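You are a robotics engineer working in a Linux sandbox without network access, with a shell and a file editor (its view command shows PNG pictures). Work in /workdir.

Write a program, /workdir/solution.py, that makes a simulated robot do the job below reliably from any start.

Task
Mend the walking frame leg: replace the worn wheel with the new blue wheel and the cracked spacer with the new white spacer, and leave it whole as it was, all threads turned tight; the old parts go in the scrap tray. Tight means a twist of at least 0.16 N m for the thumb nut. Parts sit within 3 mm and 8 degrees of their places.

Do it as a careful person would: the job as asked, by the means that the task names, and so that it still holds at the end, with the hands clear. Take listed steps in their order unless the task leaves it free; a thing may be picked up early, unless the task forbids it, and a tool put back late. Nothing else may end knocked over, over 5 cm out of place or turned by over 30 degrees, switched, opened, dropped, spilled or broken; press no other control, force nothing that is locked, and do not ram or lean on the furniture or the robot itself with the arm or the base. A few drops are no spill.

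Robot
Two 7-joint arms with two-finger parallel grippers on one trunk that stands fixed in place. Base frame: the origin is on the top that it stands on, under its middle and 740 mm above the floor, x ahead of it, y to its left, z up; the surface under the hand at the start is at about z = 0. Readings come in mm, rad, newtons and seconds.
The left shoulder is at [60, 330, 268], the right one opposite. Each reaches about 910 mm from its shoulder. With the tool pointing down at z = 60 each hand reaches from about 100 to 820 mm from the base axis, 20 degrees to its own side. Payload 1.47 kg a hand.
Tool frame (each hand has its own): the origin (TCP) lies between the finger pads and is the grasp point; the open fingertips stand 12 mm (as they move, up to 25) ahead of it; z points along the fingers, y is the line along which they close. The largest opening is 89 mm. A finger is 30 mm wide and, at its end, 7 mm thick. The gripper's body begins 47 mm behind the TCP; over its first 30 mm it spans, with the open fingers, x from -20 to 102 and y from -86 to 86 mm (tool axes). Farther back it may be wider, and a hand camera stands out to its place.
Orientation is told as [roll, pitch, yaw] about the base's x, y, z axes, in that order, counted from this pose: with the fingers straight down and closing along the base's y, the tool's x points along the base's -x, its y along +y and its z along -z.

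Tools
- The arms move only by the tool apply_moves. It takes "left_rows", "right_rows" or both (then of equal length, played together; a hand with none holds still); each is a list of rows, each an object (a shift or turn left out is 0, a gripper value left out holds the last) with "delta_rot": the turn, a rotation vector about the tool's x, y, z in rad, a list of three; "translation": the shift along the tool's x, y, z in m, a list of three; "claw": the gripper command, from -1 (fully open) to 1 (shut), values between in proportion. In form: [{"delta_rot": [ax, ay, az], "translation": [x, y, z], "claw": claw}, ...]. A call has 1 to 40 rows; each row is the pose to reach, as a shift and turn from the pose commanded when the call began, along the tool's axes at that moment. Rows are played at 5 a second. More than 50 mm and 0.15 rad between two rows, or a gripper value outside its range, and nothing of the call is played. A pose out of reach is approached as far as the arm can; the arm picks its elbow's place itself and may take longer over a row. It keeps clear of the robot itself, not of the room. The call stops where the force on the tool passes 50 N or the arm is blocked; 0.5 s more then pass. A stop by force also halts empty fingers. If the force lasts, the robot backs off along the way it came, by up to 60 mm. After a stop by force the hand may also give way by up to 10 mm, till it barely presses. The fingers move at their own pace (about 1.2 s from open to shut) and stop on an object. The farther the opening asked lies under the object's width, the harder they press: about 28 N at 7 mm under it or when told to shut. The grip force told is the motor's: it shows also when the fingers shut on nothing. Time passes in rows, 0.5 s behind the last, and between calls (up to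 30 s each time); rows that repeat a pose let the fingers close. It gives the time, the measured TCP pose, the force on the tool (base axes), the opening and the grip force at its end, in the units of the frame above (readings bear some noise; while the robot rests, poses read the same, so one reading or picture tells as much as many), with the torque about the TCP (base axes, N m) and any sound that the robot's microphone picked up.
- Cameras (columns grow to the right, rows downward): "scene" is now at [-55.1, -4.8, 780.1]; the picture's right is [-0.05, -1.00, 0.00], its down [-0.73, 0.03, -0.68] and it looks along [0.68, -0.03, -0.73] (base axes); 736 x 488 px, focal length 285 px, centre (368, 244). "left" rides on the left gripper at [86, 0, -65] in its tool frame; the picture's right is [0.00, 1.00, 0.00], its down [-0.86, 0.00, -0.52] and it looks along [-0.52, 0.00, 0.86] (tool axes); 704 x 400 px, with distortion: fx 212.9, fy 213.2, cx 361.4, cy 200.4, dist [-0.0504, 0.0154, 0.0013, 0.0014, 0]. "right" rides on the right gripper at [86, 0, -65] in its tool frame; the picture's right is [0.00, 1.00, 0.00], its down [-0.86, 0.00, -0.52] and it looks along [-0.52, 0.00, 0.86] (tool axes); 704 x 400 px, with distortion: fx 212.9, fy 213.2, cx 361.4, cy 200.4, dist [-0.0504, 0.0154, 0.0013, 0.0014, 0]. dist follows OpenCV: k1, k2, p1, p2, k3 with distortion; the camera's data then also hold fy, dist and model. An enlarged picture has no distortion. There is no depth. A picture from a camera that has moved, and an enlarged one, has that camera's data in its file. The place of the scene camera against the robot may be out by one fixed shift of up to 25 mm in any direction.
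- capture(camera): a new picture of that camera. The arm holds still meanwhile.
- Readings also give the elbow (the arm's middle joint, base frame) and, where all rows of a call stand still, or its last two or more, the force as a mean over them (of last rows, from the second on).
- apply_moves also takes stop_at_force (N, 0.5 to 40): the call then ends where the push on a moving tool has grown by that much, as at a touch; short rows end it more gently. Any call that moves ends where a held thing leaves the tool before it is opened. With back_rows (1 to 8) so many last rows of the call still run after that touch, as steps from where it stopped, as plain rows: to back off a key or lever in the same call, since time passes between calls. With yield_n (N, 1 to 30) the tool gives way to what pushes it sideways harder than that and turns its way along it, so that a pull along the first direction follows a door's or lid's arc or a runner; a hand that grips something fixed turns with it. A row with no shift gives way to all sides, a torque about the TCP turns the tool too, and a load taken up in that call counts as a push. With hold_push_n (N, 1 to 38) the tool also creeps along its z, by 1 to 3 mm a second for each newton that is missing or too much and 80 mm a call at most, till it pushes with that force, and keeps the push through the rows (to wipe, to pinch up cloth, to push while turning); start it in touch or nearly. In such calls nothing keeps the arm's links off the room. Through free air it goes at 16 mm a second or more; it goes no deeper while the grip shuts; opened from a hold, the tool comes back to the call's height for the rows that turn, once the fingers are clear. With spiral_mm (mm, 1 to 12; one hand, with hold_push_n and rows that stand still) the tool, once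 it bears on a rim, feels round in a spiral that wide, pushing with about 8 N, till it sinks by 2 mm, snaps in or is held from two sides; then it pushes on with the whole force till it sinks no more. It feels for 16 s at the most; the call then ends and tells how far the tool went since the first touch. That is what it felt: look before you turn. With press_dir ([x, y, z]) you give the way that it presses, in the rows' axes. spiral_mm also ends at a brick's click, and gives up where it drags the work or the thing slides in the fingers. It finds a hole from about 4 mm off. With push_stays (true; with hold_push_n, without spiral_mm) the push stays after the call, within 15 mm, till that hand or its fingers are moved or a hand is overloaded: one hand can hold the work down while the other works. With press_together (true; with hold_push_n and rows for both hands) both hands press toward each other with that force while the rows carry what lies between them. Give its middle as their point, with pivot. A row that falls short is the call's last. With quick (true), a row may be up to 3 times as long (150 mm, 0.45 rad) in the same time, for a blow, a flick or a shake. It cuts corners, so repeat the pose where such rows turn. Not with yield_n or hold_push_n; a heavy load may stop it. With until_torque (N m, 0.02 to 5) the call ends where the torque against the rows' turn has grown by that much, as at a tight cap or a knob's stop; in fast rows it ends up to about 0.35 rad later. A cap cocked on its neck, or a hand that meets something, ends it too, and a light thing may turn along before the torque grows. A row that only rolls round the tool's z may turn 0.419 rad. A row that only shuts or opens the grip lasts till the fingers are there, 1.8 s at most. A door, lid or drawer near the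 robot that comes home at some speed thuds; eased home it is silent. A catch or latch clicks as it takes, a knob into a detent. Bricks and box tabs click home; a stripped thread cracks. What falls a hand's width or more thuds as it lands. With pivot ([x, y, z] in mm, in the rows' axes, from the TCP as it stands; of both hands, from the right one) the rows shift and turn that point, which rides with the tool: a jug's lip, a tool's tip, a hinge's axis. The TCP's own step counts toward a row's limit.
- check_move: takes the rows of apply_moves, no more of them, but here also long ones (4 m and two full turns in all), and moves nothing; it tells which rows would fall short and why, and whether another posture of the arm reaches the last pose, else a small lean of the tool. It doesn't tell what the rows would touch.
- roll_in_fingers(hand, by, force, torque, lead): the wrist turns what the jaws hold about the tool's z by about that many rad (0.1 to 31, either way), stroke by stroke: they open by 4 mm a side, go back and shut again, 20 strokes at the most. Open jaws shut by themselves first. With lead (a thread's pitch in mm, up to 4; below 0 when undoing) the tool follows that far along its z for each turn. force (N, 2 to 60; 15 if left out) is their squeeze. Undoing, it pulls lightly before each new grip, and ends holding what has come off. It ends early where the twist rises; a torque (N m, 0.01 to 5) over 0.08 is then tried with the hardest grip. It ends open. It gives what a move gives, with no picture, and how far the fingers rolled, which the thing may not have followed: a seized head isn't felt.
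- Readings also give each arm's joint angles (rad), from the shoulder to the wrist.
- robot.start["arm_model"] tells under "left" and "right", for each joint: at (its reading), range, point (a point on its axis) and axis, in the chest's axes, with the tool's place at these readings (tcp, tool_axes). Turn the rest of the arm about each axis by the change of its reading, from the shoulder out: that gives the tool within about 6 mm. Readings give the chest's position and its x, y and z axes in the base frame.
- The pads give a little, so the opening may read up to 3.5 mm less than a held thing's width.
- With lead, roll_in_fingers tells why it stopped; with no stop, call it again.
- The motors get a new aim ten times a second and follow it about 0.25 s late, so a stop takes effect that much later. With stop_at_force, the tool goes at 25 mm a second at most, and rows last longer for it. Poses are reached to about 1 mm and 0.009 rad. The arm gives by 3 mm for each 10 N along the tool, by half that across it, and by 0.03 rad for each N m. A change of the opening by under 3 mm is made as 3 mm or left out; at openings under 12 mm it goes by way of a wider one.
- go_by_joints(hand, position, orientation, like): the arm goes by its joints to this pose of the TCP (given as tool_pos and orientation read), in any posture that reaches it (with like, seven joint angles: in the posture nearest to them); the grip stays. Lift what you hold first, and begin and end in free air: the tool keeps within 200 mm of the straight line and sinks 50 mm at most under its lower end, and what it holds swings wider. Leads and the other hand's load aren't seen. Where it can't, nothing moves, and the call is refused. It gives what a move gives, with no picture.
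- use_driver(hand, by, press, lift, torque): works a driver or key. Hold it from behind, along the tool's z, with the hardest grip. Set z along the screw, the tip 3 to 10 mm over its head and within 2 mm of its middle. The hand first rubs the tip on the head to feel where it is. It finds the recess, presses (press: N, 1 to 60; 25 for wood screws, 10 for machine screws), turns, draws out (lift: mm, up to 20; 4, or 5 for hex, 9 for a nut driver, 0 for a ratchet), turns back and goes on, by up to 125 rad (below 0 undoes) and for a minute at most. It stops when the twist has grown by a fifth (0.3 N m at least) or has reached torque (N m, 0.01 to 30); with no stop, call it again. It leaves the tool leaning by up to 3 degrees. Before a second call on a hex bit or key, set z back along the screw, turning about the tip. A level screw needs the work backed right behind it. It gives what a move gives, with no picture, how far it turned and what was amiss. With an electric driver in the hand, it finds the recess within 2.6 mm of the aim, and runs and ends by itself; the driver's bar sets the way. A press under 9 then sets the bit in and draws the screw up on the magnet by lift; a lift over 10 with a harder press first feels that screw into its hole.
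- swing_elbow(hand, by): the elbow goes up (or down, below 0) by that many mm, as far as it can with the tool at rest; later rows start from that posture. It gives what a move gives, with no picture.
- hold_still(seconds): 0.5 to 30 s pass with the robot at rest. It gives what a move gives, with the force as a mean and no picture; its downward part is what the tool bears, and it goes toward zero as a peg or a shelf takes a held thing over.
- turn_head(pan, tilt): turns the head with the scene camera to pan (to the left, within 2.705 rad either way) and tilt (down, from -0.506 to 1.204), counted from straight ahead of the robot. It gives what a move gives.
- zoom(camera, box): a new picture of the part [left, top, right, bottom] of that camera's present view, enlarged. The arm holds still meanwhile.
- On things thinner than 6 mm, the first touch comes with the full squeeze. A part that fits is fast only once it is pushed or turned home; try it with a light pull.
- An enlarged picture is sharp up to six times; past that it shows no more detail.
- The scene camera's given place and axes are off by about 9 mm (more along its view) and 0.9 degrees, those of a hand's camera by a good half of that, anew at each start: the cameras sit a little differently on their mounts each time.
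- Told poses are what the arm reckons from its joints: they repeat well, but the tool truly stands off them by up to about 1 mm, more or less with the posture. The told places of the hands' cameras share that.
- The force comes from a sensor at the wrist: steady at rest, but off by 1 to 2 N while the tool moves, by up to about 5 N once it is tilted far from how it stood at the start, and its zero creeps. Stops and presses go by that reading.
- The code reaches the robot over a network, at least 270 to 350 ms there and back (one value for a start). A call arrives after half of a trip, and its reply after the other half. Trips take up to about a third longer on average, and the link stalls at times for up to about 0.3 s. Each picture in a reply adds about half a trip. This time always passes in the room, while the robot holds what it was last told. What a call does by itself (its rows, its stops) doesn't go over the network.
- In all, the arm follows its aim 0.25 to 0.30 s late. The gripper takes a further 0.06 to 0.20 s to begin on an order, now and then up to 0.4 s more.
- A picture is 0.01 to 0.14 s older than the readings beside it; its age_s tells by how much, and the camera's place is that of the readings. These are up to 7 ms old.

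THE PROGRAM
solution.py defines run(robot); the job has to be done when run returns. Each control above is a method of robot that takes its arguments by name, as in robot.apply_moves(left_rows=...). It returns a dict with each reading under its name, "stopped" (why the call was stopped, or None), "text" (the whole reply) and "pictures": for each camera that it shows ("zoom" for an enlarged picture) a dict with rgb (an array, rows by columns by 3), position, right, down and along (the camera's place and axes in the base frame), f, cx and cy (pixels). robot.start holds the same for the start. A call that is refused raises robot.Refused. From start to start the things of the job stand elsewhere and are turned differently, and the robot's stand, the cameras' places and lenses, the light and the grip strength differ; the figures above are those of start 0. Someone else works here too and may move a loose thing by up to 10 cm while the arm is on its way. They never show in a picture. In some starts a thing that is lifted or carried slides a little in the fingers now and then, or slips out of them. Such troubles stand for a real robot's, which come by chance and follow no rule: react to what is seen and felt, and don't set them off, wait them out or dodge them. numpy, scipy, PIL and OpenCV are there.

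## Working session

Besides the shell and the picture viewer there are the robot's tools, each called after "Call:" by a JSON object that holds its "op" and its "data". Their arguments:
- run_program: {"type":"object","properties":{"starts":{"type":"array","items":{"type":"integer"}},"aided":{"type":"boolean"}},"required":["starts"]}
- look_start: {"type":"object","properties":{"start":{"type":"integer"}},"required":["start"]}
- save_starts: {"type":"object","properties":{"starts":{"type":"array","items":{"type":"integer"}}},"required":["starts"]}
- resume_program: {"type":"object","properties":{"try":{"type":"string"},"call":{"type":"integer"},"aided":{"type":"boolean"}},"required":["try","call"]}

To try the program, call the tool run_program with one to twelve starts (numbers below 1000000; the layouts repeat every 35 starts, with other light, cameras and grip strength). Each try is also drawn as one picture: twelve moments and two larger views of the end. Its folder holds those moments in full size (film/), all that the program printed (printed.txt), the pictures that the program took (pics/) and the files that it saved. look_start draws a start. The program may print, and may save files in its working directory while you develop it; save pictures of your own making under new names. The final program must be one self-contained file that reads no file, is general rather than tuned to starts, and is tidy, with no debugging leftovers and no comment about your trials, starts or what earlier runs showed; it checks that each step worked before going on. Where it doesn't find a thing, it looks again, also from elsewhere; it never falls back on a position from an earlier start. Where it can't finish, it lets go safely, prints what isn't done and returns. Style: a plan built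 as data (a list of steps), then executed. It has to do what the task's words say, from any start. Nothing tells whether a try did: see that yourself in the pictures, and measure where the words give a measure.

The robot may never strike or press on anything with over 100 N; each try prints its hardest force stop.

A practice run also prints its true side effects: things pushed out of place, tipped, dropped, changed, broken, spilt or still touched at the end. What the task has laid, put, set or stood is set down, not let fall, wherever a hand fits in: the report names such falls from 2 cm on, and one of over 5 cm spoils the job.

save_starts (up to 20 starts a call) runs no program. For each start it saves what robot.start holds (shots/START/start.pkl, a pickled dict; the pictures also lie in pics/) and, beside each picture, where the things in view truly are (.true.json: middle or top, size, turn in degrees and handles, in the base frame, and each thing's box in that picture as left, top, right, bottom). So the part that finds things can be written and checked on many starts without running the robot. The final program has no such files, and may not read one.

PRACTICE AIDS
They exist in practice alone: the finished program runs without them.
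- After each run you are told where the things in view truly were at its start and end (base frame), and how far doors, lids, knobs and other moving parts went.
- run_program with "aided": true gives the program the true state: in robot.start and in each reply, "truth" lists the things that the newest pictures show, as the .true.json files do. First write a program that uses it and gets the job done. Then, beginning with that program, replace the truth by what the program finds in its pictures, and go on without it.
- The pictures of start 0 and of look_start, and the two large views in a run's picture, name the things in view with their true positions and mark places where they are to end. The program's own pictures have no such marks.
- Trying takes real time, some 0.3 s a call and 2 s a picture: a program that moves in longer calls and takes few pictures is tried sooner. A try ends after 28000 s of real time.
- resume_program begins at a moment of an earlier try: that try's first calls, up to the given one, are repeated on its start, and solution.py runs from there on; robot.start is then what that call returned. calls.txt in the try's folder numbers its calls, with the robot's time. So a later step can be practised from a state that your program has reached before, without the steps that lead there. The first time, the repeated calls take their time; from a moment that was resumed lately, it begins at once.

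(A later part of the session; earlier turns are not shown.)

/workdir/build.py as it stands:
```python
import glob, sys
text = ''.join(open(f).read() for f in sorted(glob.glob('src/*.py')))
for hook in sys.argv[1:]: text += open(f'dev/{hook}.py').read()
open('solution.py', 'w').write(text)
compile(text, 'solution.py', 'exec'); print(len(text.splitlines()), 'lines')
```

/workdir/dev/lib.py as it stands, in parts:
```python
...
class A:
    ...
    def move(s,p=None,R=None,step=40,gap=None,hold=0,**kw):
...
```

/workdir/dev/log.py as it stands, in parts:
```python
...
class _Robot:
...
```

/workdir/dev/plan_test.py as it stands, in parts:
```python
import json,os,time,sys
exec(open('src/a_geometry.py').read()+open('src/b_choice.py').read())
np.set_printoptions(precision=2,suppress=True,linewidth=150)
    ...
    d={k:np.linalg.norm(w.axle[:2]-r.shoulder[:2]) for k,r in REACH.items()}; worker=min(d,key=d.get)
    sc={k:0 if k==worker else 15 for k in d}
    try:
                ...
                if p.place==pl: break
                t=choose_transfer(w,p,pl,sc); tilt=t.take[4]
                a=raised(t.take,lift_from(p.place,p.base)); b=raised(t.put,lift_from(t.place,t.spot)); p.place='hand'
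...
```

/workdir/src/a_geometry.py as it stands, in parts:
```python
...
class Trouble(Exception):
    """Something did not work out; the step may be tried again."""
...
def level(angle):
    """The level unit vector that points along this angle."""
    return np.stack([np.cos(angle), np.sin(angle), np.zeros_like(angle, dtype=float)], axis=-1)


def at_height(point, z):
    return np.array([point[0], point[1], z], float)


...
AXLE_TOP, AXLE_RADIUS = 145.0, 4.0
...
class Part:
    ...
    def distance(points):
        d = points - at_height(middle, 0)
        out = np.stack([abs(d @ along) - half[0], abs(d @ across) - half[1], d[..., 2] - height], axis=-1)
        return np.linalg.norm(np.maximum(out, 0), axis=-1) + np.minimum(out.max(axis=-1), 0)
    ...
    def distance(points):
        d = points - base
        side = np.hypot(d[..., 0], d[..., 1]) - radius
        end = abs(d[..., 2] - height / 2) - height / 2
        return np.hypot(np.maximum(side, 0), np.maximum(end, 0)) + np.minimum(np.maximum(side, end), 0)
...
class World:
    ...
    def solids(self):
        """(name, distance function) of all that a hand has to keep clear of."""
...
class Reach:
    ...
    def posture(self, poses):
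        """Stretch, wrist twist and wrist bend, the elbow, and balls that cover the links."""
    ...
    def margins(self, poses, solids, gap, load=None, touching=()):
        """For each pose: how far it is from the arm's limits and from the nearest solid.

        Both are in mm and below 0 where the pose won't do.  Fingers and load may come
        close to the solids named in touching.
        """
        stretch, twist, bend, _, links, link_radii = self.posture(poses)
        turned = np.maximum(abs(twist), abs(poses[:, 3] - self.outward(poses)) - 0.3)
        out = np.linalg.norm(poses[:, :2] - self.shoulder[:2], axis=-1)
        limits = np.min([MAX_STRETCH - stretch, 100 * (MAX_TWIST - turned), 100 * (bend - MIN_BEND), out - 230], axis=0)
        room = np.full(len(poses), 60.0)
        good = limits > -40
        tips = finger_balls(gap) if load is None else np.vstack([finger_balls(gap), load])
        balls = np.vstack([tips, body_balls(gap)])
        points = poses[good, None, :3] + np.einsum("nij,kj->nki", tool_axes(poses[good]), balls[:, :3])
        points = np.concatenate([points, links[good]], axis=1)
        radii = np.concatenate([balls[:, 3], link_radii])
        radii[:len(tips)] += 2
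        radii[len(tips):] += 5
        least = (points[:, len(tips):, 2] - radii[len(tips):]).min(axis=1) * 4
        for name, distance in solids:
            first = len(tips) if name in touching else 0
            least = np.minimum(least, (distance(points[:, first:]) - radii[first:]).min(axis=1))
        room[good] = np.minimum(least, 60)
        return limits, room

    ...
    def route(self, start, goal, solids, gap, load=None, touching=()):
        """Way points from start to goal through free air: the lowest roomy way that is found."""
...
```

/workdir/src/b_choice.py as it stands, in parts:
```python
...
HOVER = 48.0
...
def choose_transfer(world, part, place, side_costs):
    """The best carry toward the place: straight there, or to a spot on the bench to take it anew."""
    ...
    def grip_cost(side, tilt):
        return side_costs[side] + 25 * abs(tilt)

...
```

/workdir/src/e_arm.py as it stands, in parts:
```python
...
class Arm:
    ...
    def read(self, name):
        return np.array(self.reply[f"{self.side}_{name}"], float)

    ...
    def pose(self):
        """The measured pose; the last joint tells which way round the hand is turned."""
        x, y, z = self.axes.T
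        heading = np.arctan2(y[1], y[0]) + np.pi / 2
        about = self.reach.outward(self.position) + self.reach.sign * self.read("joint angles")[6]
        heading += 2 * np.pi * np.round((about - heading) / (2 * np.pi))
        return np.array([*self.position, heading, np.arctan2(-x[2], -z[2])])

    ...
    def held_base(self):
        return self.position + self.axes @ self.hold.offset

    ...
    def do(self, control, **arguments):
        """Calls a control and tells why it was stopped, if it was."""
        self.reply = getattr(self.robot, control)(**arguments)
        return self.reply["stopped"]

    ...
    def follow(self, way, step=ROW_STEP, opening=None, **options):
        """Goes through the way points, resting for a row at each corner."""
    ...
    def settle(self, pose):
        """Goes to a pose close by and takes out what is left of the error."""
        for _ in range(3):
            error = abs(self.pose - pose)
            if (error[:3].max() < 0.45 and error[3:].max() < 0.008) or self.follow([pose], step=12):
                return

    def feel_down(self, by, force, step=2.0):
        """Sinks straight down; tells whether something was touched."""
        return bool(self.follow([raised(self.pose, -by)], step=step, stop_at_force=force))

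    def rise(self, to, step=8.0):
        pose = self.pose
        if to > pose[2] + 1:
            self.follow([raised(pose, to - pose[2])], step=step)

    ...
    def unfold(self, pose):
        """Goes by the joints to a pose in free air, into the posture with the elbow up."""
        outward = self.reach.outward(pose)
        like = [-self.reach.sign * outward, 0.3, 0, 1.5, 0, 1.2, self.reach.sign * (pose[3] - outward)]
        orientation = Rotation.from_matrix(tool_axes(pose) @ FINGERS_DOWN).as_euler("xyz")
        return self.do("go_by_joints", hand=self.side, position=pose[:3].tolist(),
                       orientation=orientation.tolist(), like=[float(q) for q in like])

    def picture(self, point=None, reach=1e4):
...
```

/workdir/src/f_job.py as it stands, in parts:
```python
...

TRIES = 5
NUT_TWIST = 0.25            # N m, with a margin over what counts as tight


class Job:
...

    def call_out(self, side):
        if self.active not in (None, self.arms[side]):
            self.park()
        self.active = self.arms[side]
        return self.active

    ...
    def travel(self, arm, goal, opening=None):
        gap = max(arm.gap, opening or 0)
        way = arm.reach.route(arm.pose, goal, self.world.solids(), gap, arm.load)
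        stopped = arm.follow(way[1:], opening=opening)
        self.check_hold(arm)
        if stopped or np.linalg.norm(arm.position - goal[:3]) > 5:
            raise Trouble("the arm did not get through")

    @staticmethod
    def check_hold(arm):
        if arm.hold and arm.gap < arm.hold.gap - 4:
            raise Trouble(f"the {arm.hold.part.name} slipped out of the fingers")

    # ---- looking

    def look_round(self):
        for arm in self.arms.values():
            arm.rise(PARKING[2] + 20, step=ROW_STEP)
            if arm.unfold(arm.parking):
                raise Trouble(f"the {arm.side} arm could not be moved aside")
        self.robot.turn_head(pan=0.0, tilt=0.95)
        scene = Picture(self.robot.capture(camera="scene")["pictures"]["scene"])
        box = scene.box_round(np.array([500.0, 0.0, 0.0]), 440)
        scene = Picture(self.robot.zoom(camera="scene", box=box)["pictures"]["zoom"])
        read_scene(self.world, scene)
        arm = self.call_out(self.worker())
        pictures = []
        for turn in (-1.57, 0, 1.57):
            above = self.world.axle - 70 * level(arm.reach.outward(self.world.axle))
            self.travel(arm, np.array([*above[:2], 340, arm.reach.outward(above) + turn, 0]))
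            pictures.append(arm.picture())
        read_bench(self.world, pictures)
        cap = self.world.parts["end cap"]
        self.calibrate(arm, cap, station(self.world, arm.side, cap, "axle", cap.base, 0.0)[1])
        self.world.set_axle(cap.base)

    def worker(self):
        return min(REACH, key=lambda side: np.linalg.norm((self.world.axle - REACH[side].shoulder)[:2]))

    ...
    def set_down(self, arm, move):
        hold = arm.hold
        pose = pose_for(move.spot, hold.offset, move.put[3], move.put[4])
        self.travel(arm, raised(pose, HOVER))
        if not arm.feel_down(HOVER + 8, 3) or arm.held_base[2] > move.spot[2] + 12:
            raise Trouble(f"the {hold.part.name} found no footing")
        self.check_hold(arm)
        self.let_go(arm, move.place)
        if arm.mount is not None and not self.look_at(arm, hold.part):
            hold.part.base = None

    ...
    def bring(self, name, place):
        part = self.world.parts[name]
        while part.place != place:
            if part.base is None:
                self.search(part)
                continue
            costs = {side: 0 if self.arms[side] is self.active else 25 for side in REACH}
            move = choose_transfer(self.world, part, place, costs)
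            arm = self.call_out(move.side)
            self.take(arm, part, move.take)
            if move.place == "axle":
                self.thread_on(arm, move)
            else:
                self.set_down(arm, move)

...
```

```bash
cd /workdir; cut -c1-230 runs/018_start17/printed.txt | head -78
```

```text
    #1 t4 l unfold<look_round [250.1  559.9  399.9    0.88   0.  ] F [ 0.1  0.2 -0.1] Mz 0.0 gap 88.8 q357 [-0.03 -0.01  0.02]
    #2 t5 r rise<look_round [ 318.8  -227.7   420.      3.14   -0.  ] F [-0.5  0.   0.2] Mz -0.01 gap 88.8 q357 [-0.4  -0.26 -2.42]
    #3 t9 r unfold<look_round [ 250.   -560.1   399.6    -0.88   -0.  ] F [-0.1  0.  -0.2] Mz 0.01 gap 88.8 q357 [-0.02 -0.01  0.01]
    #7 t17 r travel<look_round [479.4  -94.9  341.    -1.05  -0.  ] F [-0.3 -0.1 -0.6] Mz -0.01 gap 88.8 q357 [1.55 0.23 1.39]
    #9 t21 r travel<look_round [478.2  -93.3  339.3    0.51  -0.  ] F [-0.2  0.4 -0.1] Mz 0.0 gap 88.8 q357 [ 1.55  0.16 -0.12]
    #11 t24 r travel<look_round [479.2  -95.2  339.9    2.08  -0.  ] F [-0.4  0.1 -0.2] Mz 0.0 gap 88.8 q357 [ 1.72  0.05 -1.61]
    #13 t28 r travel<calibrate [540.2  -59.7  292.     0.51  -0.  ] F [-0.6  0.5 -0.2] Mz 0.0 gap 88.8 q357 [ 1.75  0.63 -0.4 ]
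    #15 t32 r travel<calibrate [539.7  -59.2  291.5    1.81  -0.01] F [-0.5  0.8  0.2] Mz -0.01 gap 88.8 q357 [ 2.    0.43 -1.58]
    #17 t34 r travel<calibrate [540.4  -61.5  206.7    1.81   0.01] F [-0.3  0.2  0. ] Mz 0.0 gap 88.8 q357 [ 2.05  0.48 -1.62]
    #19 t38 r travel<calibrate [540.3  -59.2  207.     0.51   0.  ] F [ 0.1  0.5 -0.2] Mz 0.0 gap 88.8 q357 [ 1.82  0.71 -0.46]
    #21 t41 r travel<calibrate [539.9  -60.8  206.7   -0.79   0.  ] F [-0.6  0.1  0.2] Mz -0.01 gap 88.8 q357 [1.65 0.9  0.74]
    #23 t43 r travel<calibrate [539.5  -59.4  292.4   -0.79   0.  ] F [-0.3 -0.3 -0.2] Mz -0.01 gap 88.8 q357 [1.59 0.81 0.8 ]
done: look over the bench
    #25 t47 r travel<take [540.4  -59.5  193.3    0.52  -0.  ] F [-0.5  0.3  0.2] Mz 0.0 gap 40.0 q357 [ 1.85  0.7  -0.46]
    #26 t49 r take<bring [540.6  -61.4  184.3    0.51   0.  ] F [-0.6  0.3  0.3] Mz 0.0 gap 40.0 q357 [ 1.86  0.71 -0.46]
    #27 t51 r take<bring [540.4  -59.9  162.     0.51  -0.  ] F [-0.1  0.4  0.3] Mz 0.01 gap 40.0 q357 [ 1.89  0.74 -0.47]
    #28 t53 r open_to<take [540.9  -60.5  162.4    0.51  -0.  ] F [ 2.6 -1.2  0.2] Mz 0.01 gap 17.7 q357 [ 1.89  0.74 -0.47]
    #29 t54 r strain<pull_off [540.9  -60.5  162.4    0.51  -0.  ] F [ 4.6 -0.7 -3.5] Mz 0.01 gap 17.7 q357 [ 1.89  0.74 -0.47]
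    #30 t56 r strain<pull_off [540.9  -60.5  162.4    0.51  -0.  ] F [ 4.5 -0.5 -8.3] Mz -0.01 gap 17.7 q357 [ 1.89  0.74 -0.47]
    #31 t57 r strain<pull_off [540.9  -60.5  162.5    0.51   0.  ] F [  6.2  -0.1 -11.7] Mz 0.03 gap 17.7 q357 [ 1.89  0.74 -0.47]
    #32 t58 r strain<pull_off [541.1  -58.   172.5    0.51  -0.  ] F [-0.6  0.2 -0.1] Mz 0.0 gap 17.7 q357 [ 1.88  0.73 -0.46] heard: pop
    #33 t60 r strain<pull_off [539.2  -56.4  172.4    0.51  -0.  ] F [-0.4  0.3  0.4] Mz 0.0 gap 17.7 q357 [ 1.88  0.73 -0.46]
    #34 t62 r rise<take [540.   -56.7  193.5    0.51  -0.  ] F [-0.5  0.4  0.2] Mz 0.0 gap 17.7 q357 [ 1.85  0.7  -0.45]
    #35 t66 r travel<set_down [670.1  -89.7   75.     0.38  -0.  ] F [-0.6  0.2 -0.2] Mz -0.01 gap 17.7 q357 [ 2.1   0.93 -0.43]
    #36 t72 r feel_down<set_down [671.   -90.    27.6    0.37  -0.  ] F [-0.9  0.3  0.4] Mz 0.0 gap 17.7 q357 [ 2.14  0.98 -0.45] stopped in row 26 (right hand): the force on the tool changed by as much as was asked; the commanded
    #37 t73 r open_to<let_go [670.2  -89.7   27.9    0.37  -0.  ] F [-0.5  0.   0.1] Mz 0.01 gap 39.6 q357 [ 2.14  0.98 -0.45]
    #38 t75 r rise<let_go [670.1  -89.3   76.     0.38  -0.  ] F [-0.6  0.2  0.4] Mz 0.0 gap 39.6 q357 [ 2.09  0.94 -0.43]
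    look end cap [670.42 -90.17   0.  ] ([670.0, -89.0, 9.0], 0)
done: pull off the end cap
    #40 t80 r travel<take [540.   -59.9  193.2    0.51   0.  ] F [-0.6  0.5  0.5] Mz 0.0 gap 53.6 q357 [ 1.82  0.73 -0.47]
    #41 t82 r take<bring [540.3  -60.   162.7    0.52   0.  ] F [-0.2  0.1  0.2] Mz 0.0 gap 53.6 q357 [ 1.86  0.78 -0.5 ]
    #42 t85 r take<bring [539.9  -59.5  142.6    0.51  -0.  ] F [-0.5  0.   0.2] Mz 0.0 gap 53.6 q357 [ 1.89  0.81 -0.51]
    #43 t86 r settle<take [539.7  -60.6  142.6    0.51  -0.  ] F [-0.6  0.1  0.3] Mz 0.0 gap 53.6 q357 [ 1.89  0.81 -0.51]
    #44 t87 r settle<take [539.7  -59.7  141.6    0.52   0.  ] F [-0.7  0.   0.1] Mz 0.0 gap 53.6 q357 [ 1.89  0.8  -0.51]
    #45 t88 r settle<take [540.8  -59.4  142.5    0.51  -0.  ] F [-0.8  0.2  0. ] Mz 0.0 gap 53.6 q357 [ 1.89  0.81 -0.51]
    #46 t90 r open_to<take [541.5  -60.3  142.8    0.51  -0.  ] F [ 0.6 -2.2  0.1] Mz 0.0 gap 32.0 q357 [ 1.89  0.81 -0.51]
    #47 t165 r screw_off<take [540.   -60.5  145.7    2.97  -0.  ] F [-0.5  0.4 -0.3] Mz 0.0 gap 48.1 q357 [ 2.18  0.51 -2.79] fingers rolled: -15.027 strokes: 7
    #48 t230 r screw_off<take [540.8  -60.9  147.7    2.99   0.  ] F [-0.5  0.8  0. ] Mz 0.0 gap 48.1 q357 [ 2.18  0.51 -2.81] fingers rolled: -12.566 strokes: 5
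    #49 t292 r screw_off<take [540.2  -61.4  155.7    2.98   0.01] F [-0.8  0.3  0.2] Mz 0.0 gap 32.0 q357 [ 2.17  0.5  -2.81] fingers rolled: -12.566 strokes: 5 stopped: it has come off its thread and is still held
    #50 t294 r rise<take [540.3  -61.3  193.5    2.98   0.01] F [-0.6  0.4  0.2] Mz 0.0 gap 32.0 q357 [ 2.12  0.45 -2.77]
    #51 t299 r travel<set_down [ 692.2  -172.5   175.9     0.57   -0.  ] F [-0.5  0.2 -0.1] Mz 0.0 gap 32.0 q357 [ 1.95  0.93 -0.74]
    #52 t302 r travel<set_down [ 701.5  -180.     74.5     0.43    0.  ] F [-1.1 -0.1  0.2] Mz 0.0 gap 32.0 q357 [ 2.    1.03 -0.65]
    #53 t308 r feel_down<set_down [ 701.6  -180.4    27.      0.43    0.  ] F [-0.6  0.3  0.7] Mz 0.01 gap 32.0 q357 [ 2.05  1.07 -0.66] stopped in row 27 (right hand): the force on the tool changed by as much as was asked; the co
    #54 t309 r open_to<let_go [ 701.6  -180.4    26.9     0.43    0.  ] F [-0.5  0.1  0.3] Mz 0.01 gap 52.9 q357 [ 2.05  1.08 -0.66]
    #55 t312 r rise<let_go [ 701.8  -180.3    75.5     0.43    0.  ] F [-0.8  0.   0.2] Mz 0.0 gap 52.9 q357 [ 2.    1.03 -0.65]
    look thumb nut [ 700.49 -180.9     0.  ] ([701.0, -180.0, 8.0], 0)
done: unscrew the thumb nut
    #57 t319 r travel<park [ 248.3  -558.8   399.7    -0.88   -0.  ] F [-0.5  0.3 -0.4] Mz 0.0 gap 52.9 q357 [ 0.56  0.39 -0.48]
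    #58 t326 l travel<take [539.2  -59.9  193.3   -0.68  -0.  ] F [ 0.   0.1 -0.3] Mz -0.03 gap 46.5 q357 [ 0.83 -0.51  0.29]
    #59 t329 l take<bring [539.   -60.3  146.1   -0.68  -0.  ] F [ 0.3  0.6 -0.3] Mz -0.01 gap 46.5 q357 [ 0.79 -0.54  0.31]
    #60 t331 l take<bring [540.2  -60.1  133.1   -0.68   0.01] F [ 0.3  0.3 -0.3] Mz -0.02 gap 46.5 q357 [ 0.78 -0.54  0.31]
    #61 t333 l open_to<take [540.1  -60.   133.    -0.68   0.01] F [ 0.3  0.4 -0.1] Mz -0.01 gap 23.7 q357 [ 0.78 -0.55  0.31]
    #62 t336 l rise<take [540.2  -60.   193.4   -0.68   0.01] F [ 0.3  0.2 -0.6] Mz -0.03 gap 23.7 q357 [ 0.83 -0.51  0.28]
    #63 t341 l travel<set_down [670.7   89.5   76.2   -0.77  -0.01] F [ 0.3  0.4 -0.4] Mz -0.01 gap 23.7 q357 [ 0.71 -0.62 -0.09]
    #64 t347 l feel_down<set_down [670.4   89.2   27.1   -0.77  -0.  ] F [0.4 0.3 0.1] Mz 0.0 gap 23.7 q357 [ 0.66 -0.65 -0.07] stopped in row 26 (left hand): the force on the tool changed by as much as was asked; the commanded po
    #65 t348 l open_to<let_go [670.3   89.2   27.    -0.77  -0.  ] F [ 0.3  0.2 -0.1] Mz -0.01 gap 46.0 q357 [ 0.66 -0.65 -0.07]
    #66 t351 l rise<let_go [670.7   90.2   74.8   -0.77   0.  ] F [ 0.   0.1 -0.1] Mz -0.02 gap 46.0 q357 [ 0.69 -0.6  -0.1 ]
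done: lift off the steel collar
    #67 t358 l travel<park [251.1  562.8  398.2    0.88   0.  ] F [ 0.2  0.5 -0.1] Mz -0.02 gap 46.0 q357 [ 0.15  0.09 -0.11]
    #68 t364 r travel<take [539.5  -58.8  211.6    0.51   0.  ] F [ 0.  -0.1 -0.1] Mz -0.01 gap 52.9 q357 [ 1.49  1.08 -0.64]
    #69 t368 r take<bring [540.5  -60.   137.9    0.51   0.  ] F [-0.4 -0.1  0.1] Mz 0.01 gap 52.9 q357 [ 1.58  1.18 -0.68]
    #70 t371 r take<bring [539.8  -60.1  114.2    0.51  -0.01] F [-0.3  0.3  0.2] Mz 0.0 gap 52.9 q357 [ 1.62  1.21 -0.69]
    #71 t372 r open_to<take [539.7  -60.3  114.2    0.51  -0.01] F [-0.2 -0.3  0.5] Mz 0.01 gap 29.9 q357 [ 1.62  1.21 -0.69]
    #72 t377 r rise<take [540.   -60.   213.5    0.51  -0.01] F [-0.5 -0.4 -1.6] Mz -0.01 gap 29.9 q357 [ 1.49  1.07 -0.64]
    #73 t384 r travel<set_down [ 638.3  -440.9    97.6     0.41    0.  ] F [-1.   0.1 -1.2] Mz 0.0 gap 29.9 q357 [ 1.78  1.13 -1.21]
    #74 t390 r feel_down<set_down [ 639.3  -440.7    50.2     0.41    0.  ] F [-0.5  0.   0.1] Mz -0.02 gap 29.9 q357 [ 1.84  1.19 -1.23] stopped in row 27 (right hand): the force on the tool changed by as much as was asked; the c
    #75 t392 r open_to<let_go [ 639.4  -440.6    50.2     0.41    0.  ] F [-0.4  0.1  0. ] Mz 0.01 gap 51.5 q357 [ 1.84  1.19 -1.23]
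    #76 t394 r rise<let_go [ 639.   -440.6    98.5     0.41    0.  ] F [-0.7  0.  -0.4] Mz 0.0 gap 51.5 q357 [ 1.78  1.12 -1.21]
    look worn wheel [ 639.33 -440.79    4.  ] ([639.0, -440.0, 23.0], 0)
done: put the worn wheel in the scrap tray
    #78 t399 r travel<take [547.4  -62.9  198.7   -0.49   0.52] F [-0.2  0.6 -0.1] Mz 0.04 gap 46.5 q357 [1.81 1.19 0.41]
    #79 t404 r take<bring [545.7  -63.2  103.2   -0.48   0.52] F [-0.3  0.   0.1] Mz 0.01 gap 46.5 q357 [1.87 1.24 0.32]
    #80 t406 r take<bring [545.8  -63.3   82.7   -0.49   0.52] F [-0.3 -0.2  0.4] Mz -0.01 gap 46.5 q357 [1.89 1.26 0.31]
    #81 t408 r open_to<take [545.9  -63.4   82.8   -0.49   0.52] F [-0.3 -0.2  0.8] Mz -0.01 gap 22.8 q357 [1.89 1.26 0.31]
    #82 t414 r rise<take [545.5  -63.6  198.3   -0.49   0.52] F [-0.4 -0.1  0.3] Mz -0.01 gap 22.3 q357 [1.79 1.19 0.4 ]
    #83 t420 r travel<set_down [ 692.   -352.2    85.1     1.35    0.51] F [-0.3  0.4 -0.2] Mz -0.03 gap 22.3 q357 [ 1.87  0.69 -1.6 ] the right upper arm leant on something, up to 32 N hardest press of base, trunk or arm so far: 
    #84 t424 r feel_down<set_down [ 695.   -348.5    61.7     1.35    0.5 ] F [-0.2 -0.8  0.6] Mz -0.02 gap 22.3 q357 [ 1.92  0.69 -1.58] the right upper arm leant on something, up to 60 N hardest press of base, trunk or arm so fa
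trouble (put the cracked spacer in the scrap tray): the cracked spacer found no footing
```

View /workdir/runs/018_start17/film.png

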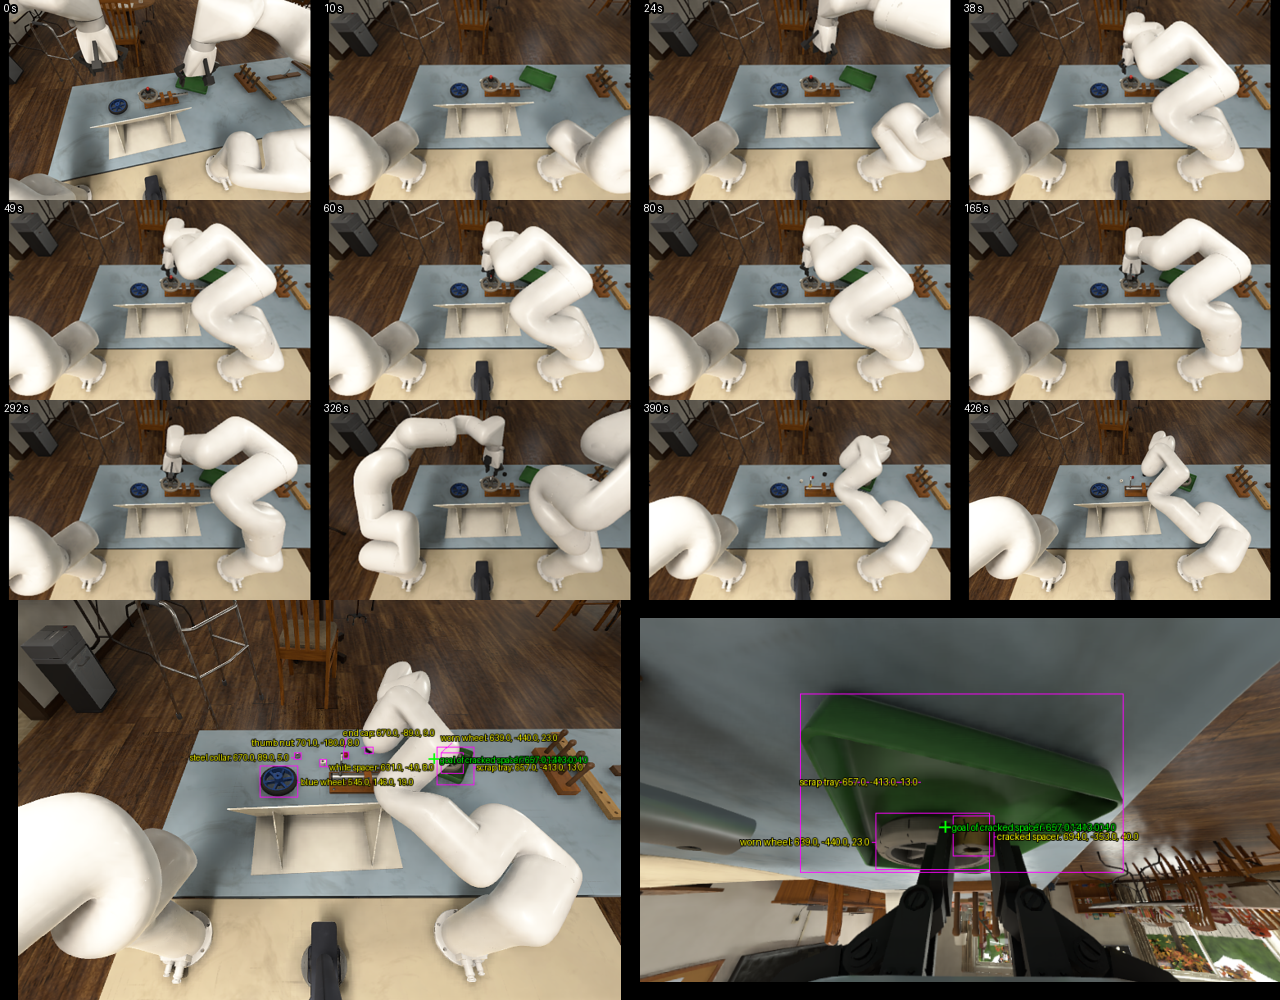

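```bash
cd /workdir && cat > dev/x1.py <<'E'

def run(robot):
    robot=_Robot(robot); job=Job(robot); a=job.arms['right']
    def show(t):
        print(t, 't', a.reply['time'], 'q', a.read('joint angles'), 'elbow', a.read('elbow'), 'model', a.reach.posture(a.pose[None])[3][0])
    show('start')
    a.do('swing_elbow', hand='right', by=200); show('swing'); print(a.reply['text'][-300:])
    a.do('swing_elbow', hand='right', by=200); show('swing')
    a.unfold(a.pose); show('unfold')
    a.follow([np.array([540,-60,200,-1.0,0])]); show('a')
    a.follow([np.array([690,-350,200,1.0,0.5])]); show('b')
    a.do('swing_elbow', hand='right', by=200); show('swing')
    a.follow([np.array([560,100,220,0.5,0])]); show('c')
    a.do('swing_elbow', hand='right', by=200); show('swing')
    a.unfold(np.array([500,0,400,0.5,0])); show('unfold')
    a.unfold(a.parking); show('park')
E
python3 build.py log x1
```

```text
983 lines
```

Call:
{"op": "resume_program", "data": {"try": "runs/018_start17", "call": 13}}

```text
start 17: the program ran to its end; ended at 56 s after 12 calls; force stops 0; side effects: none; picture: runs/019_start17/film.png
truly, at the start (base frame, mm): white spacer middle [631.0, -4.0, 8.0], turned -56.0 degrees; blue wheel middle [545.0, 146.0, 19.0], turned 42.0 degrees; steel collar middle [540.0, -60.0, 111.0], turned 90.0 degrees; thumb nut middle [540.0, -60.0, 124.0], turned 90.0 degrees; end cap middle [540.0, -60.0, 144.0], turned 90.0 degrees; worn wheel middle [540.0, -60.0, 87.0], turned 90.0 degrees; cracked spacer middle [540.0, -60.0, 60.0], turned 90.0 degrees; scrap tray top [657.0, -413.0, 4.0], turned 59.0 degrees; leaflet middle [316.0, -7.0, 133.0], turned 92.0 degrees
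truly, at the end (base frame, mm): white spacer middle [631.0, -4.0, 8.0], turned -56.0 degrees; blue wheel middle [545.0, 146.0, 19.0], turned 42.0 degrees; steel collar middle [540.0, -60.0, 111.0], turned 90.0 degrees; thumb nut middle [540.0, -60.0, 124.0], turned 90.0 degrees; end cap middle [540.0, -60.0, 144.0], turned 90.0 degrees; worn wheel middle [540.0, -60.0, 87.0], turned 90.0 degrees; scrap tray top [657.0, -413.0, 4.0], turned 59.0 degrees
r as the arm can: row 1
chest position: [-0.1, 0.2, 268.0]
chest axes: [[1.0, 0.0, 0.0], [0.0, 1.0, 0.0], [0.0, 0.0, 1.0]]
head pan, tilt: [0.002, 0.948]
    #2 t32 r run<<module> [539.8  -59.6  291.7    0.51   0.  ] F [-0.3  0.2 -0.3] Mz 0.0 gap 88.8 q357 [ 2.4   0.21 -0.13] right hand out of reach, approached as far as the arm can: row 1
swing t 32.4 q [-2.01 -0.32  2.4   1.54  0.21  1.36 -0.13] elbow [ 146.9 -229.2  533.8] model [ 167.67 -269.32  538.8 ]
    #3 t36 r unfold<run [539.3 -59.6 291.4   0.5  -0. ] F [-0.6  0.   0.1] Mz 0.0 gap 88.8 q357 [ 0.02 -0.    0.01]
unfold t 36.4 q [ 0.5   0.25  0.02  1.55 -0.    1.34  0.01] elbow [ 167.9 -271.2  539. ] model [ 166.83 -269.73  539.22]
    #4 t40 r run<<module> [540.3 -60.6 200.1  -1.   -0. ] F [-0.6  0.1  0.1] Mz 0.0 gap 88.8 q357 [-0.12  0.04  1.49]
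a t 39.7 q [ 0.62  0.3  -0.12  1.75  0.04  1.1   1.49] elbow [ 174. -257.  533.] model [ 177.11 -264.19  533.63]
    #5 t44 r run<<module> [ 690.1 -349.2  199.9    1.     0.5] F [-0.6  0.1  0.4] Mz 0.0 gap 88.8 q357 [-0.16 -0.26 -0.97]
b t 43.9 q [ 0.17  1.1  -0.16  0.46 -0.26  1.89 -0.97] elbow [ 342.1 -290.8  355. ] model [ 344.87 -292.94  346.  ]
    #6 t45 r run<<module> [ 690.2 -349.1  200.     1.     0.5] F [-0.4  0.2  0.3] Mz -0.01 gap 88.8 q357 [-0.16 -0.27 -0.97] right hand out of reach, approached as far as the arm can: row 1
swing t 45.1 q [ 0.17  1.1  -0.16  0.46 -0.27  1.89 -0.97] elbow [ 342.1 -290.8  355. ] model [ 344.86 -292.94  346.03]
    #7 t50 r run<<module> [559.6  99.1 220.6   0.5  -0. ] F [-0.1  0.6  0.1] Mz 0.0 gap 88.8 q357 [-0.04  0.03  0.2 ]
c t 50.0 q [ 0.73  0.71 -0.04  1.04  0.03  1.38  0.2 ] elbow [ 232.9 -176.   455.1] model [ 235.32 -179.37  455.56]
    #8 t51 r run<<module> [558.9  99.2 220.4   0.5  -0. ] F [-0.3  0.7 -0.2] Mz 0.0 gap 88.8 q357 [-0.04  0.03  0.2 ] right hand out of reach, approached as far as the arm can: row 1
swing t 51.2 q [ 0.73  0.71 -0.04  1.05  0.03  1.38  0.2 ] elbow [ 233.  -176.9  456. ] model [ 235.23 -179.25  455.54]
    #9 t53 r unfold<run [499.8   0.  400.8   0.5  -0. ] F [-0.8  0.6 -0.7] Mz -0.01 gap 88.8 q357 [-0.04  0.02  0.13]
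unfold t 52.9 q [ 0.67  0.33 -0.04  1.13  0.02  1.69  0.13] elbow [ 173. -243.  529.] model [ 174.19 -244.29  529.19]
    #10 t56 r unfold<run [ 249.7  -560.4   399.9    -0.88   -0.  ] F [-0.6  0.4  0. ] Mz -0.01 gap 88.8 q357 [-0.02 -0.01  0.01]
park t 55.6 q [-0.85 -0.57 -0.02  2.06 -0.01  1.65  0.01] elbow [ -15.  -245.9  543. ] model [ -11.89 -242.69  543.34]
```

```bash
cd /workdir && python3 - <<'E'
s=open('src/f_job.py').read()
a=s.index("    def call_out(self, side):"); b=s.index("    @staticmethod\n    def check_hold")
s=s[:a]+'''    def call_out(self, side, toward):
        """Makes this arm the one that works, with the other one parked."""
        arm = self.arms[side]
        if self.active is not arm:
            self.park()
            self.active = arm
            arm.unfold(arm.high_over(toward))
        return arm

    def park(self):
        if arm := self.active:
            self.travel(arm, arm.high_over(arm.position))
            arm.unfold(arm.parking)
            self.active = None

    def travel(self, arm, goal, opening=None):
        if abs(arm.read("joint angles")[2]) > ELBOW_ASTRAY:
            arm.rise(AXLE_TOP + 110, step=16)
            arm.unfold(np.array([*arm.position, arm.reach.outward(arm.position), arm.pose[4]]))
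        gap = max(arm.gap, opening or 0)
        way = arm.reach.route(arm.pose, goal, self.world.solids(), gap, arm.load)
        stopped = arm.follow(way[1:], opening=opening)
        self.check_hold(arm)
        if stopped or np.linalg.norm(arm.position - goal[:3]) > 5:
            raise Trouble("the arm did not get through")

'''+s[b:]
s=s.replace('''            if arm.unfold(arm.parking):
                raise Trouble(f"the {arm.side} arm could not be moved aside")
''','''            arm.unfold(arm.parking)
''')
s=s.replace('''        arm = self.call_out(self.worker())
        pictures = []
        for turn in (-1.57, 0, 1.57):
            above = self.world.axle - 70 * level(arm.reach.outward(self.world.axle))
            self.travel(arm, np.array([*above[:2], 340, arm.reach.outward(above) + turn, 0]))
''','''        arm = self.call_out(self.worker(), self.world.axle)
        pictures = []
        for turn in (0, 1.9, -1.9):
            self.travel(arm, arm.high_over(self.world.axle) + [0, 0, -30, turn, 0])
''')
s=s.replace("arm = self.call_out(move.side)","arm = self.call_out(move.side, part.base)")
s=s.replace("TRIES = 5\n","TRIES = 5\nELBOW_ASTRAY = 0.45         # turn of the third joint beyond which the elbow is put up again\n")
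s=s.replace("0 if self.arms[side] is self.active else 25","0 if self.arms[side] is self.active else 40")
s=s.replace('''        if not arm.feel_down(HOVER + 8, 3) or arm.held_base[2] > move.spot[2] + 12:''','''        touched = arm.feel_down(HOVER - 10, 3, step=5) or arm.feel_down(20, 3)
        if not touched or arm.held_base[2] > move.spot[2] + 12:''')
open('src/f_job.py','w').write(s)
s=open('src/e_arm.py').read()
s=s.replace('''        return self.do("go_by_joints", hand=self.side, position=pose[:3].tolist(),
                       orientation=orientation.tolist(), like=[float(q) for q in like])
''','''        if self.do("go_by_joints", hand=self.side, position=pose[:3].tolist(),
                   orientation=orientation.tolist(), like=[float(q) for q in like]):
            raise Trouble(f"the {self.side} arm was stopped on its way")

    def high_over(self, point):
        """An easy pose, above all things, in the direction of the point."""
        outward = self.reach.outward(point)
        return np.array([*at_height(self.reach.shoulder + 490 * level(outward), 370), outward, 0])
''')
s=s.replace("for _ in range(3):\n            error = abs(self.pose - pose)\n            if (error[:3].max() < 0.45","for _ in range(2):\n            error = abs(self.pose - pose)\n            if (error[:3].max() < 0.7")
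open('src/e_arm.py','w').write(s)
s=open('src/b_choice.py').read()
s=s.replace("25 * abs(tilt)","45 * abs(tilt)")
open('src/b_choice.py','w').write(s)
s=open('dev/plan_test.py').read()
s=s.replace("t=choose_transfer(w,p,pl,sc);","t=choose_transfer(w,p,pl,sc); sc={k:0 if k==t.side else 40 for k in d};").replace("else 15 for","else 40 for")
open('dev/plan_test.py','w').write(s)
E
python3 dev/plan_test.py; python3 build.py log aid
```

```text
0 ec:R0/42 tn:R0/46 sc:R0/70 ww:R-15/55 cs:R30/92 ws:L30/101 bw:L-30/37 sc:R0/67 tn:R0/0 ec:R0/8 3s
1 ec:R0/62 tn:R0/56 sc:R0/70 ww:R-15/54 cs:R30/101 ws:L30/122 bw:L-30/37 sc:R0/67 tn:R0/12 ec:R0/27 4s
2 ec:R0/18 tn:R0/19 sc:R0/39 ww:R0/45 cs:R30/69 ws:R0/182>R30/73 bw:R-45/48 sc:R0/10 tn:R0/0 ec:R0/0 2s
3 ec:L0/17 tn:L0/24 sc:L0/46 ww:L-45/62 cs:R30/111 ws:R30/67 bw:L15/68 sc:L0/9 tn:L0/0 ec:L0/0 3s
4 ec:R0/24 tn:R0/38 sc:R0/58 ww:R0/43 cs:R30/70 ws:R30/83 bw:R-45/48 sc:R0/24 tn:R0/20 ec:R0/0 2s
5 ec:R0/37 tn:R0/60 sc:R0/71 ww:R-15/55 cs:R30/89 ws:R30/75 bw:R-30/41 sc:R0/35 tn:R0/19 ec:R0/18 2s
7 ec:R0/26 tn:R0/44 sc:R0/77 ww:R0/43 cs:R30/89 ws:L30/126 bw:L15/33 sc:L0/51 tn:R0/64 ec:R0/4 2s
8 ec:R0/28 tn:R0/45 sc:R0/56 ww:R0/43 cs:R30/89 ws:R30/85 bw:L0/61 sc:L0/39 tn:R0/61 ec:R0/0 2s
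10 ec:R0/37 tn:R0/54 sc:R0/78 ww:R0/43 cs:R30/80 ws:R30/115 bw:R-30/33 sc:R0/37 tn:R0/11 ec:R0/13 2s
11 ec:R0/23 tn:R0/39 sc:L0/67 ww:R0/83 cs:R30/87 ws:L30/96 bw:L15/30 sc:L0/9 tn:R0/40 ec:R0/7 3s
12 ec:L0/17 tn:L0/27 sc:L0/43 ww:R0/83 cs:R30/77 ws:R30/83 bw:R-30/41 sc:L0/49 tn:L0/0 ec:L0/0 1s
13 ec:L0/28 tn:L0/37 sc:L0/58 ww:R-45/114 cs:R30/205>R-15/73 ws:L30/121 bw:L-30/33 sc:L0/27 tn:L0/0 ec:L0/3 6s
14 ec:R0/16 tn:R0/22 sc:R0/46 ww:R0/46 cs:R30/70 ws:R30/73 bw:R0/25 sc:R0/11 tn:R0/0 ec:R0/0 1s
16 ec:R0/18 tn:R0/32 sc:R0/71 ww:R0/43 cs:R30/78 ws:R30/76 bw:R-30/59 sc:R0/35 tn:R0/8 ec:R0/0 2s
17 ec:R0/16 tn:R0/24 sc:R0/74 ww:R0/43 cs:R30/82 ws:R30/82 bw:R-30/33 sc:R0/36 tn:R0/0 ec:R0/0 1s
18 ec:R0/18 tn:R0/26 sc:R0/33 ww:R0/52 cs:R30/87 ws:R30/94 bw:R-15/38 sc:R0/9 tn:R0/4 ec:R0/0 1s
19 ec:R0/36 tn:R0/39 sc:R0/63 ww:R0/43 cs:R30/79 ws:R30/82 bw:R-15/38 sc:R0/22 tn:R0/13 ec:R0/7 2s
20 ec:R0/42 tn:L0/59 sc:L0/37 ww:R0/83 cs:R30/80 ws:R30/89 bw:R0/21 sc:L0/49 tn:L0/0 ec:R0/61 2s
21 ec:R0/23 tn:R0/46 sc:R0/55 ww:R0/51 cs:R30/90 ws:R30/79 bw:R-30/60 sc:R0/13 tn:R0/10 ec:R0/0 1s
22 ec:L0/30 tn:L0/31 sc:L0/61 ww:R0/90 cs:R30/81 ws:R30/115 bw:L-15/71 sc:L0/32 tn:L0/1 ec:L0/11 3s
23 ec:L0/16 tn:L0/23 sc:L0/50 ww:R0/83 cs:R30/80 ws:L30/94 bw:L15/28 sc:L0/31 tn:L0/3 ec:L0/0 1s
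24 ec:L0/26 tn:L0/48 sc:L0/56 ww:R0/89 cs:R30/77 ws:R30/93 bw:L0/69 sc:L0/22 tn:L0/30 ec:L0/6 2s
25 ec:L0/20 tn:L0/30 sc:L0/75 ww:R-15/95 cs:R30/98 ws:L30/90 bw:L15/31 sc:L0/39 tn:L0/0 ec:L0/0 4s
26 ec:R0/18 tn:R0/32 sc:R0/41 ww:R0/43 cs:R30/90 ws:R30/65 bw:L-15/72 sc:L0/44 tn:R0/48 ec:R0/0 2s
27 ec:L0/19 tn:L0/29 sc:L0/36 ww:L-45/86 cs:R30/136 ws:R30/100 bw:L15/68 sc:L0/10 tn:L0/11 ec:L0/0 5s
29 ec:L0/28 tn:L0/53 sc:L0/61 ww:L-30/82 cs:R30/110 ws:R30/112 bw:L0/61 sc:L0/25 tn:L0/26 ec:L0/11 4s
31 ec:R0/16 tn:R0/18 sc:R0/42 ww:R0/43 cs:R30/74 ws:R30/90 bw:R-30/33 sc:R0/20 tn:R0/0 ec:R0/0 1s
32 ec:L0/16 tn:L0/20 sc:L0/48 ww:R0/83 cs:R30/70 ws:L30/89 bw:L15/28 sc:L0/29 tn:L0/0 ec:L0/0 1s
33 ec:R0/16 tn:R0/20 sc:R0/29 ww:R0/45 cs:R30/76 ws:L30/94 bw:L15/31 sc:L0/31 tn:R0/40 ec:R0/1 1s
34 ec:L0/32 tn:L0/33 sc:L0/45 ww:R-15/93 cs:R30/96 ws:L30/111 bw:L15/29 sc:L0/9 tn:L0/16 ec:L0/14 6s
63 ec:R0/50 tn:R0/66 sc:R0/71 ww:R0/52 cs:R30/84 ws:L30/146 bw:L15/33 sc:L0/55 tn:R0/81 ec:R0/17 3s
1025 lines
```

```bash
cd /workdir && python3 - <<'E'
s=open('src/a_geometry.py').read()
s=s.replace('''            first = len(tips) if name in touching else 0
            least = np.minimum(least, (distance(points[:, first:]) - radii[first:]).min(axis=1))
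''','''            first, worth = (len(tips), 3) if name in touching else (0, 1)
            least = np.minimum(least, worth * (distance(points[:, first:]) - radii[first:]).min(axis=1))
''').replace('''Fingers and load may come
        close to the solids named in touching.''','''Fingers and load may meet
        the solids named in touching, and the rest of the hand may come closer to them.''')
open('src/a_geometry.py','w').write(s)
E
python3 dev/plan_test.py 0 3 13 17 2 ; python3 build.py log aid
```

```text
0 ec:R0/42 tn:R0/46 sc:R0/61 ww:R-15/38 cs:R30/68 ws:L30/76 bw:L-30/32 sc:R0/59 tn:R0/0 ec:R0/8 2s
3 ec:L0/17 tn:L0/24 sc:L0/37 ww:L-15/49 cs:R30/96 ws:R30/43 bw:L15/52 sc:L0/0 tn:L0/0 ec:L0/0 3s
13 ec:L0/28 tn:L0/37 sc:L0/49 ww:R-30/111 cs:R30/183>R-30/75 ws:L30/97 bw:L-15/20 sc:L0/19 tn:L0/0 ec:L0/3 6s
17 ec:R0/16 tn:R0/24 sc:R0/66 ww:R0/22 cs:R30/58 ws:R30/57 bw:R0/13 sc:R0/28 tn:R0/0 ec:R0/0 1s
2 ec:R0/18 tn:R0/19 sc:R0/30 ww:R0/25 cs:R30/52 ws:R0/157>R30/49 bw:L0/40 sc:R0/41 tn:R0/0 ec:R0/0 2s
1025 lines
```

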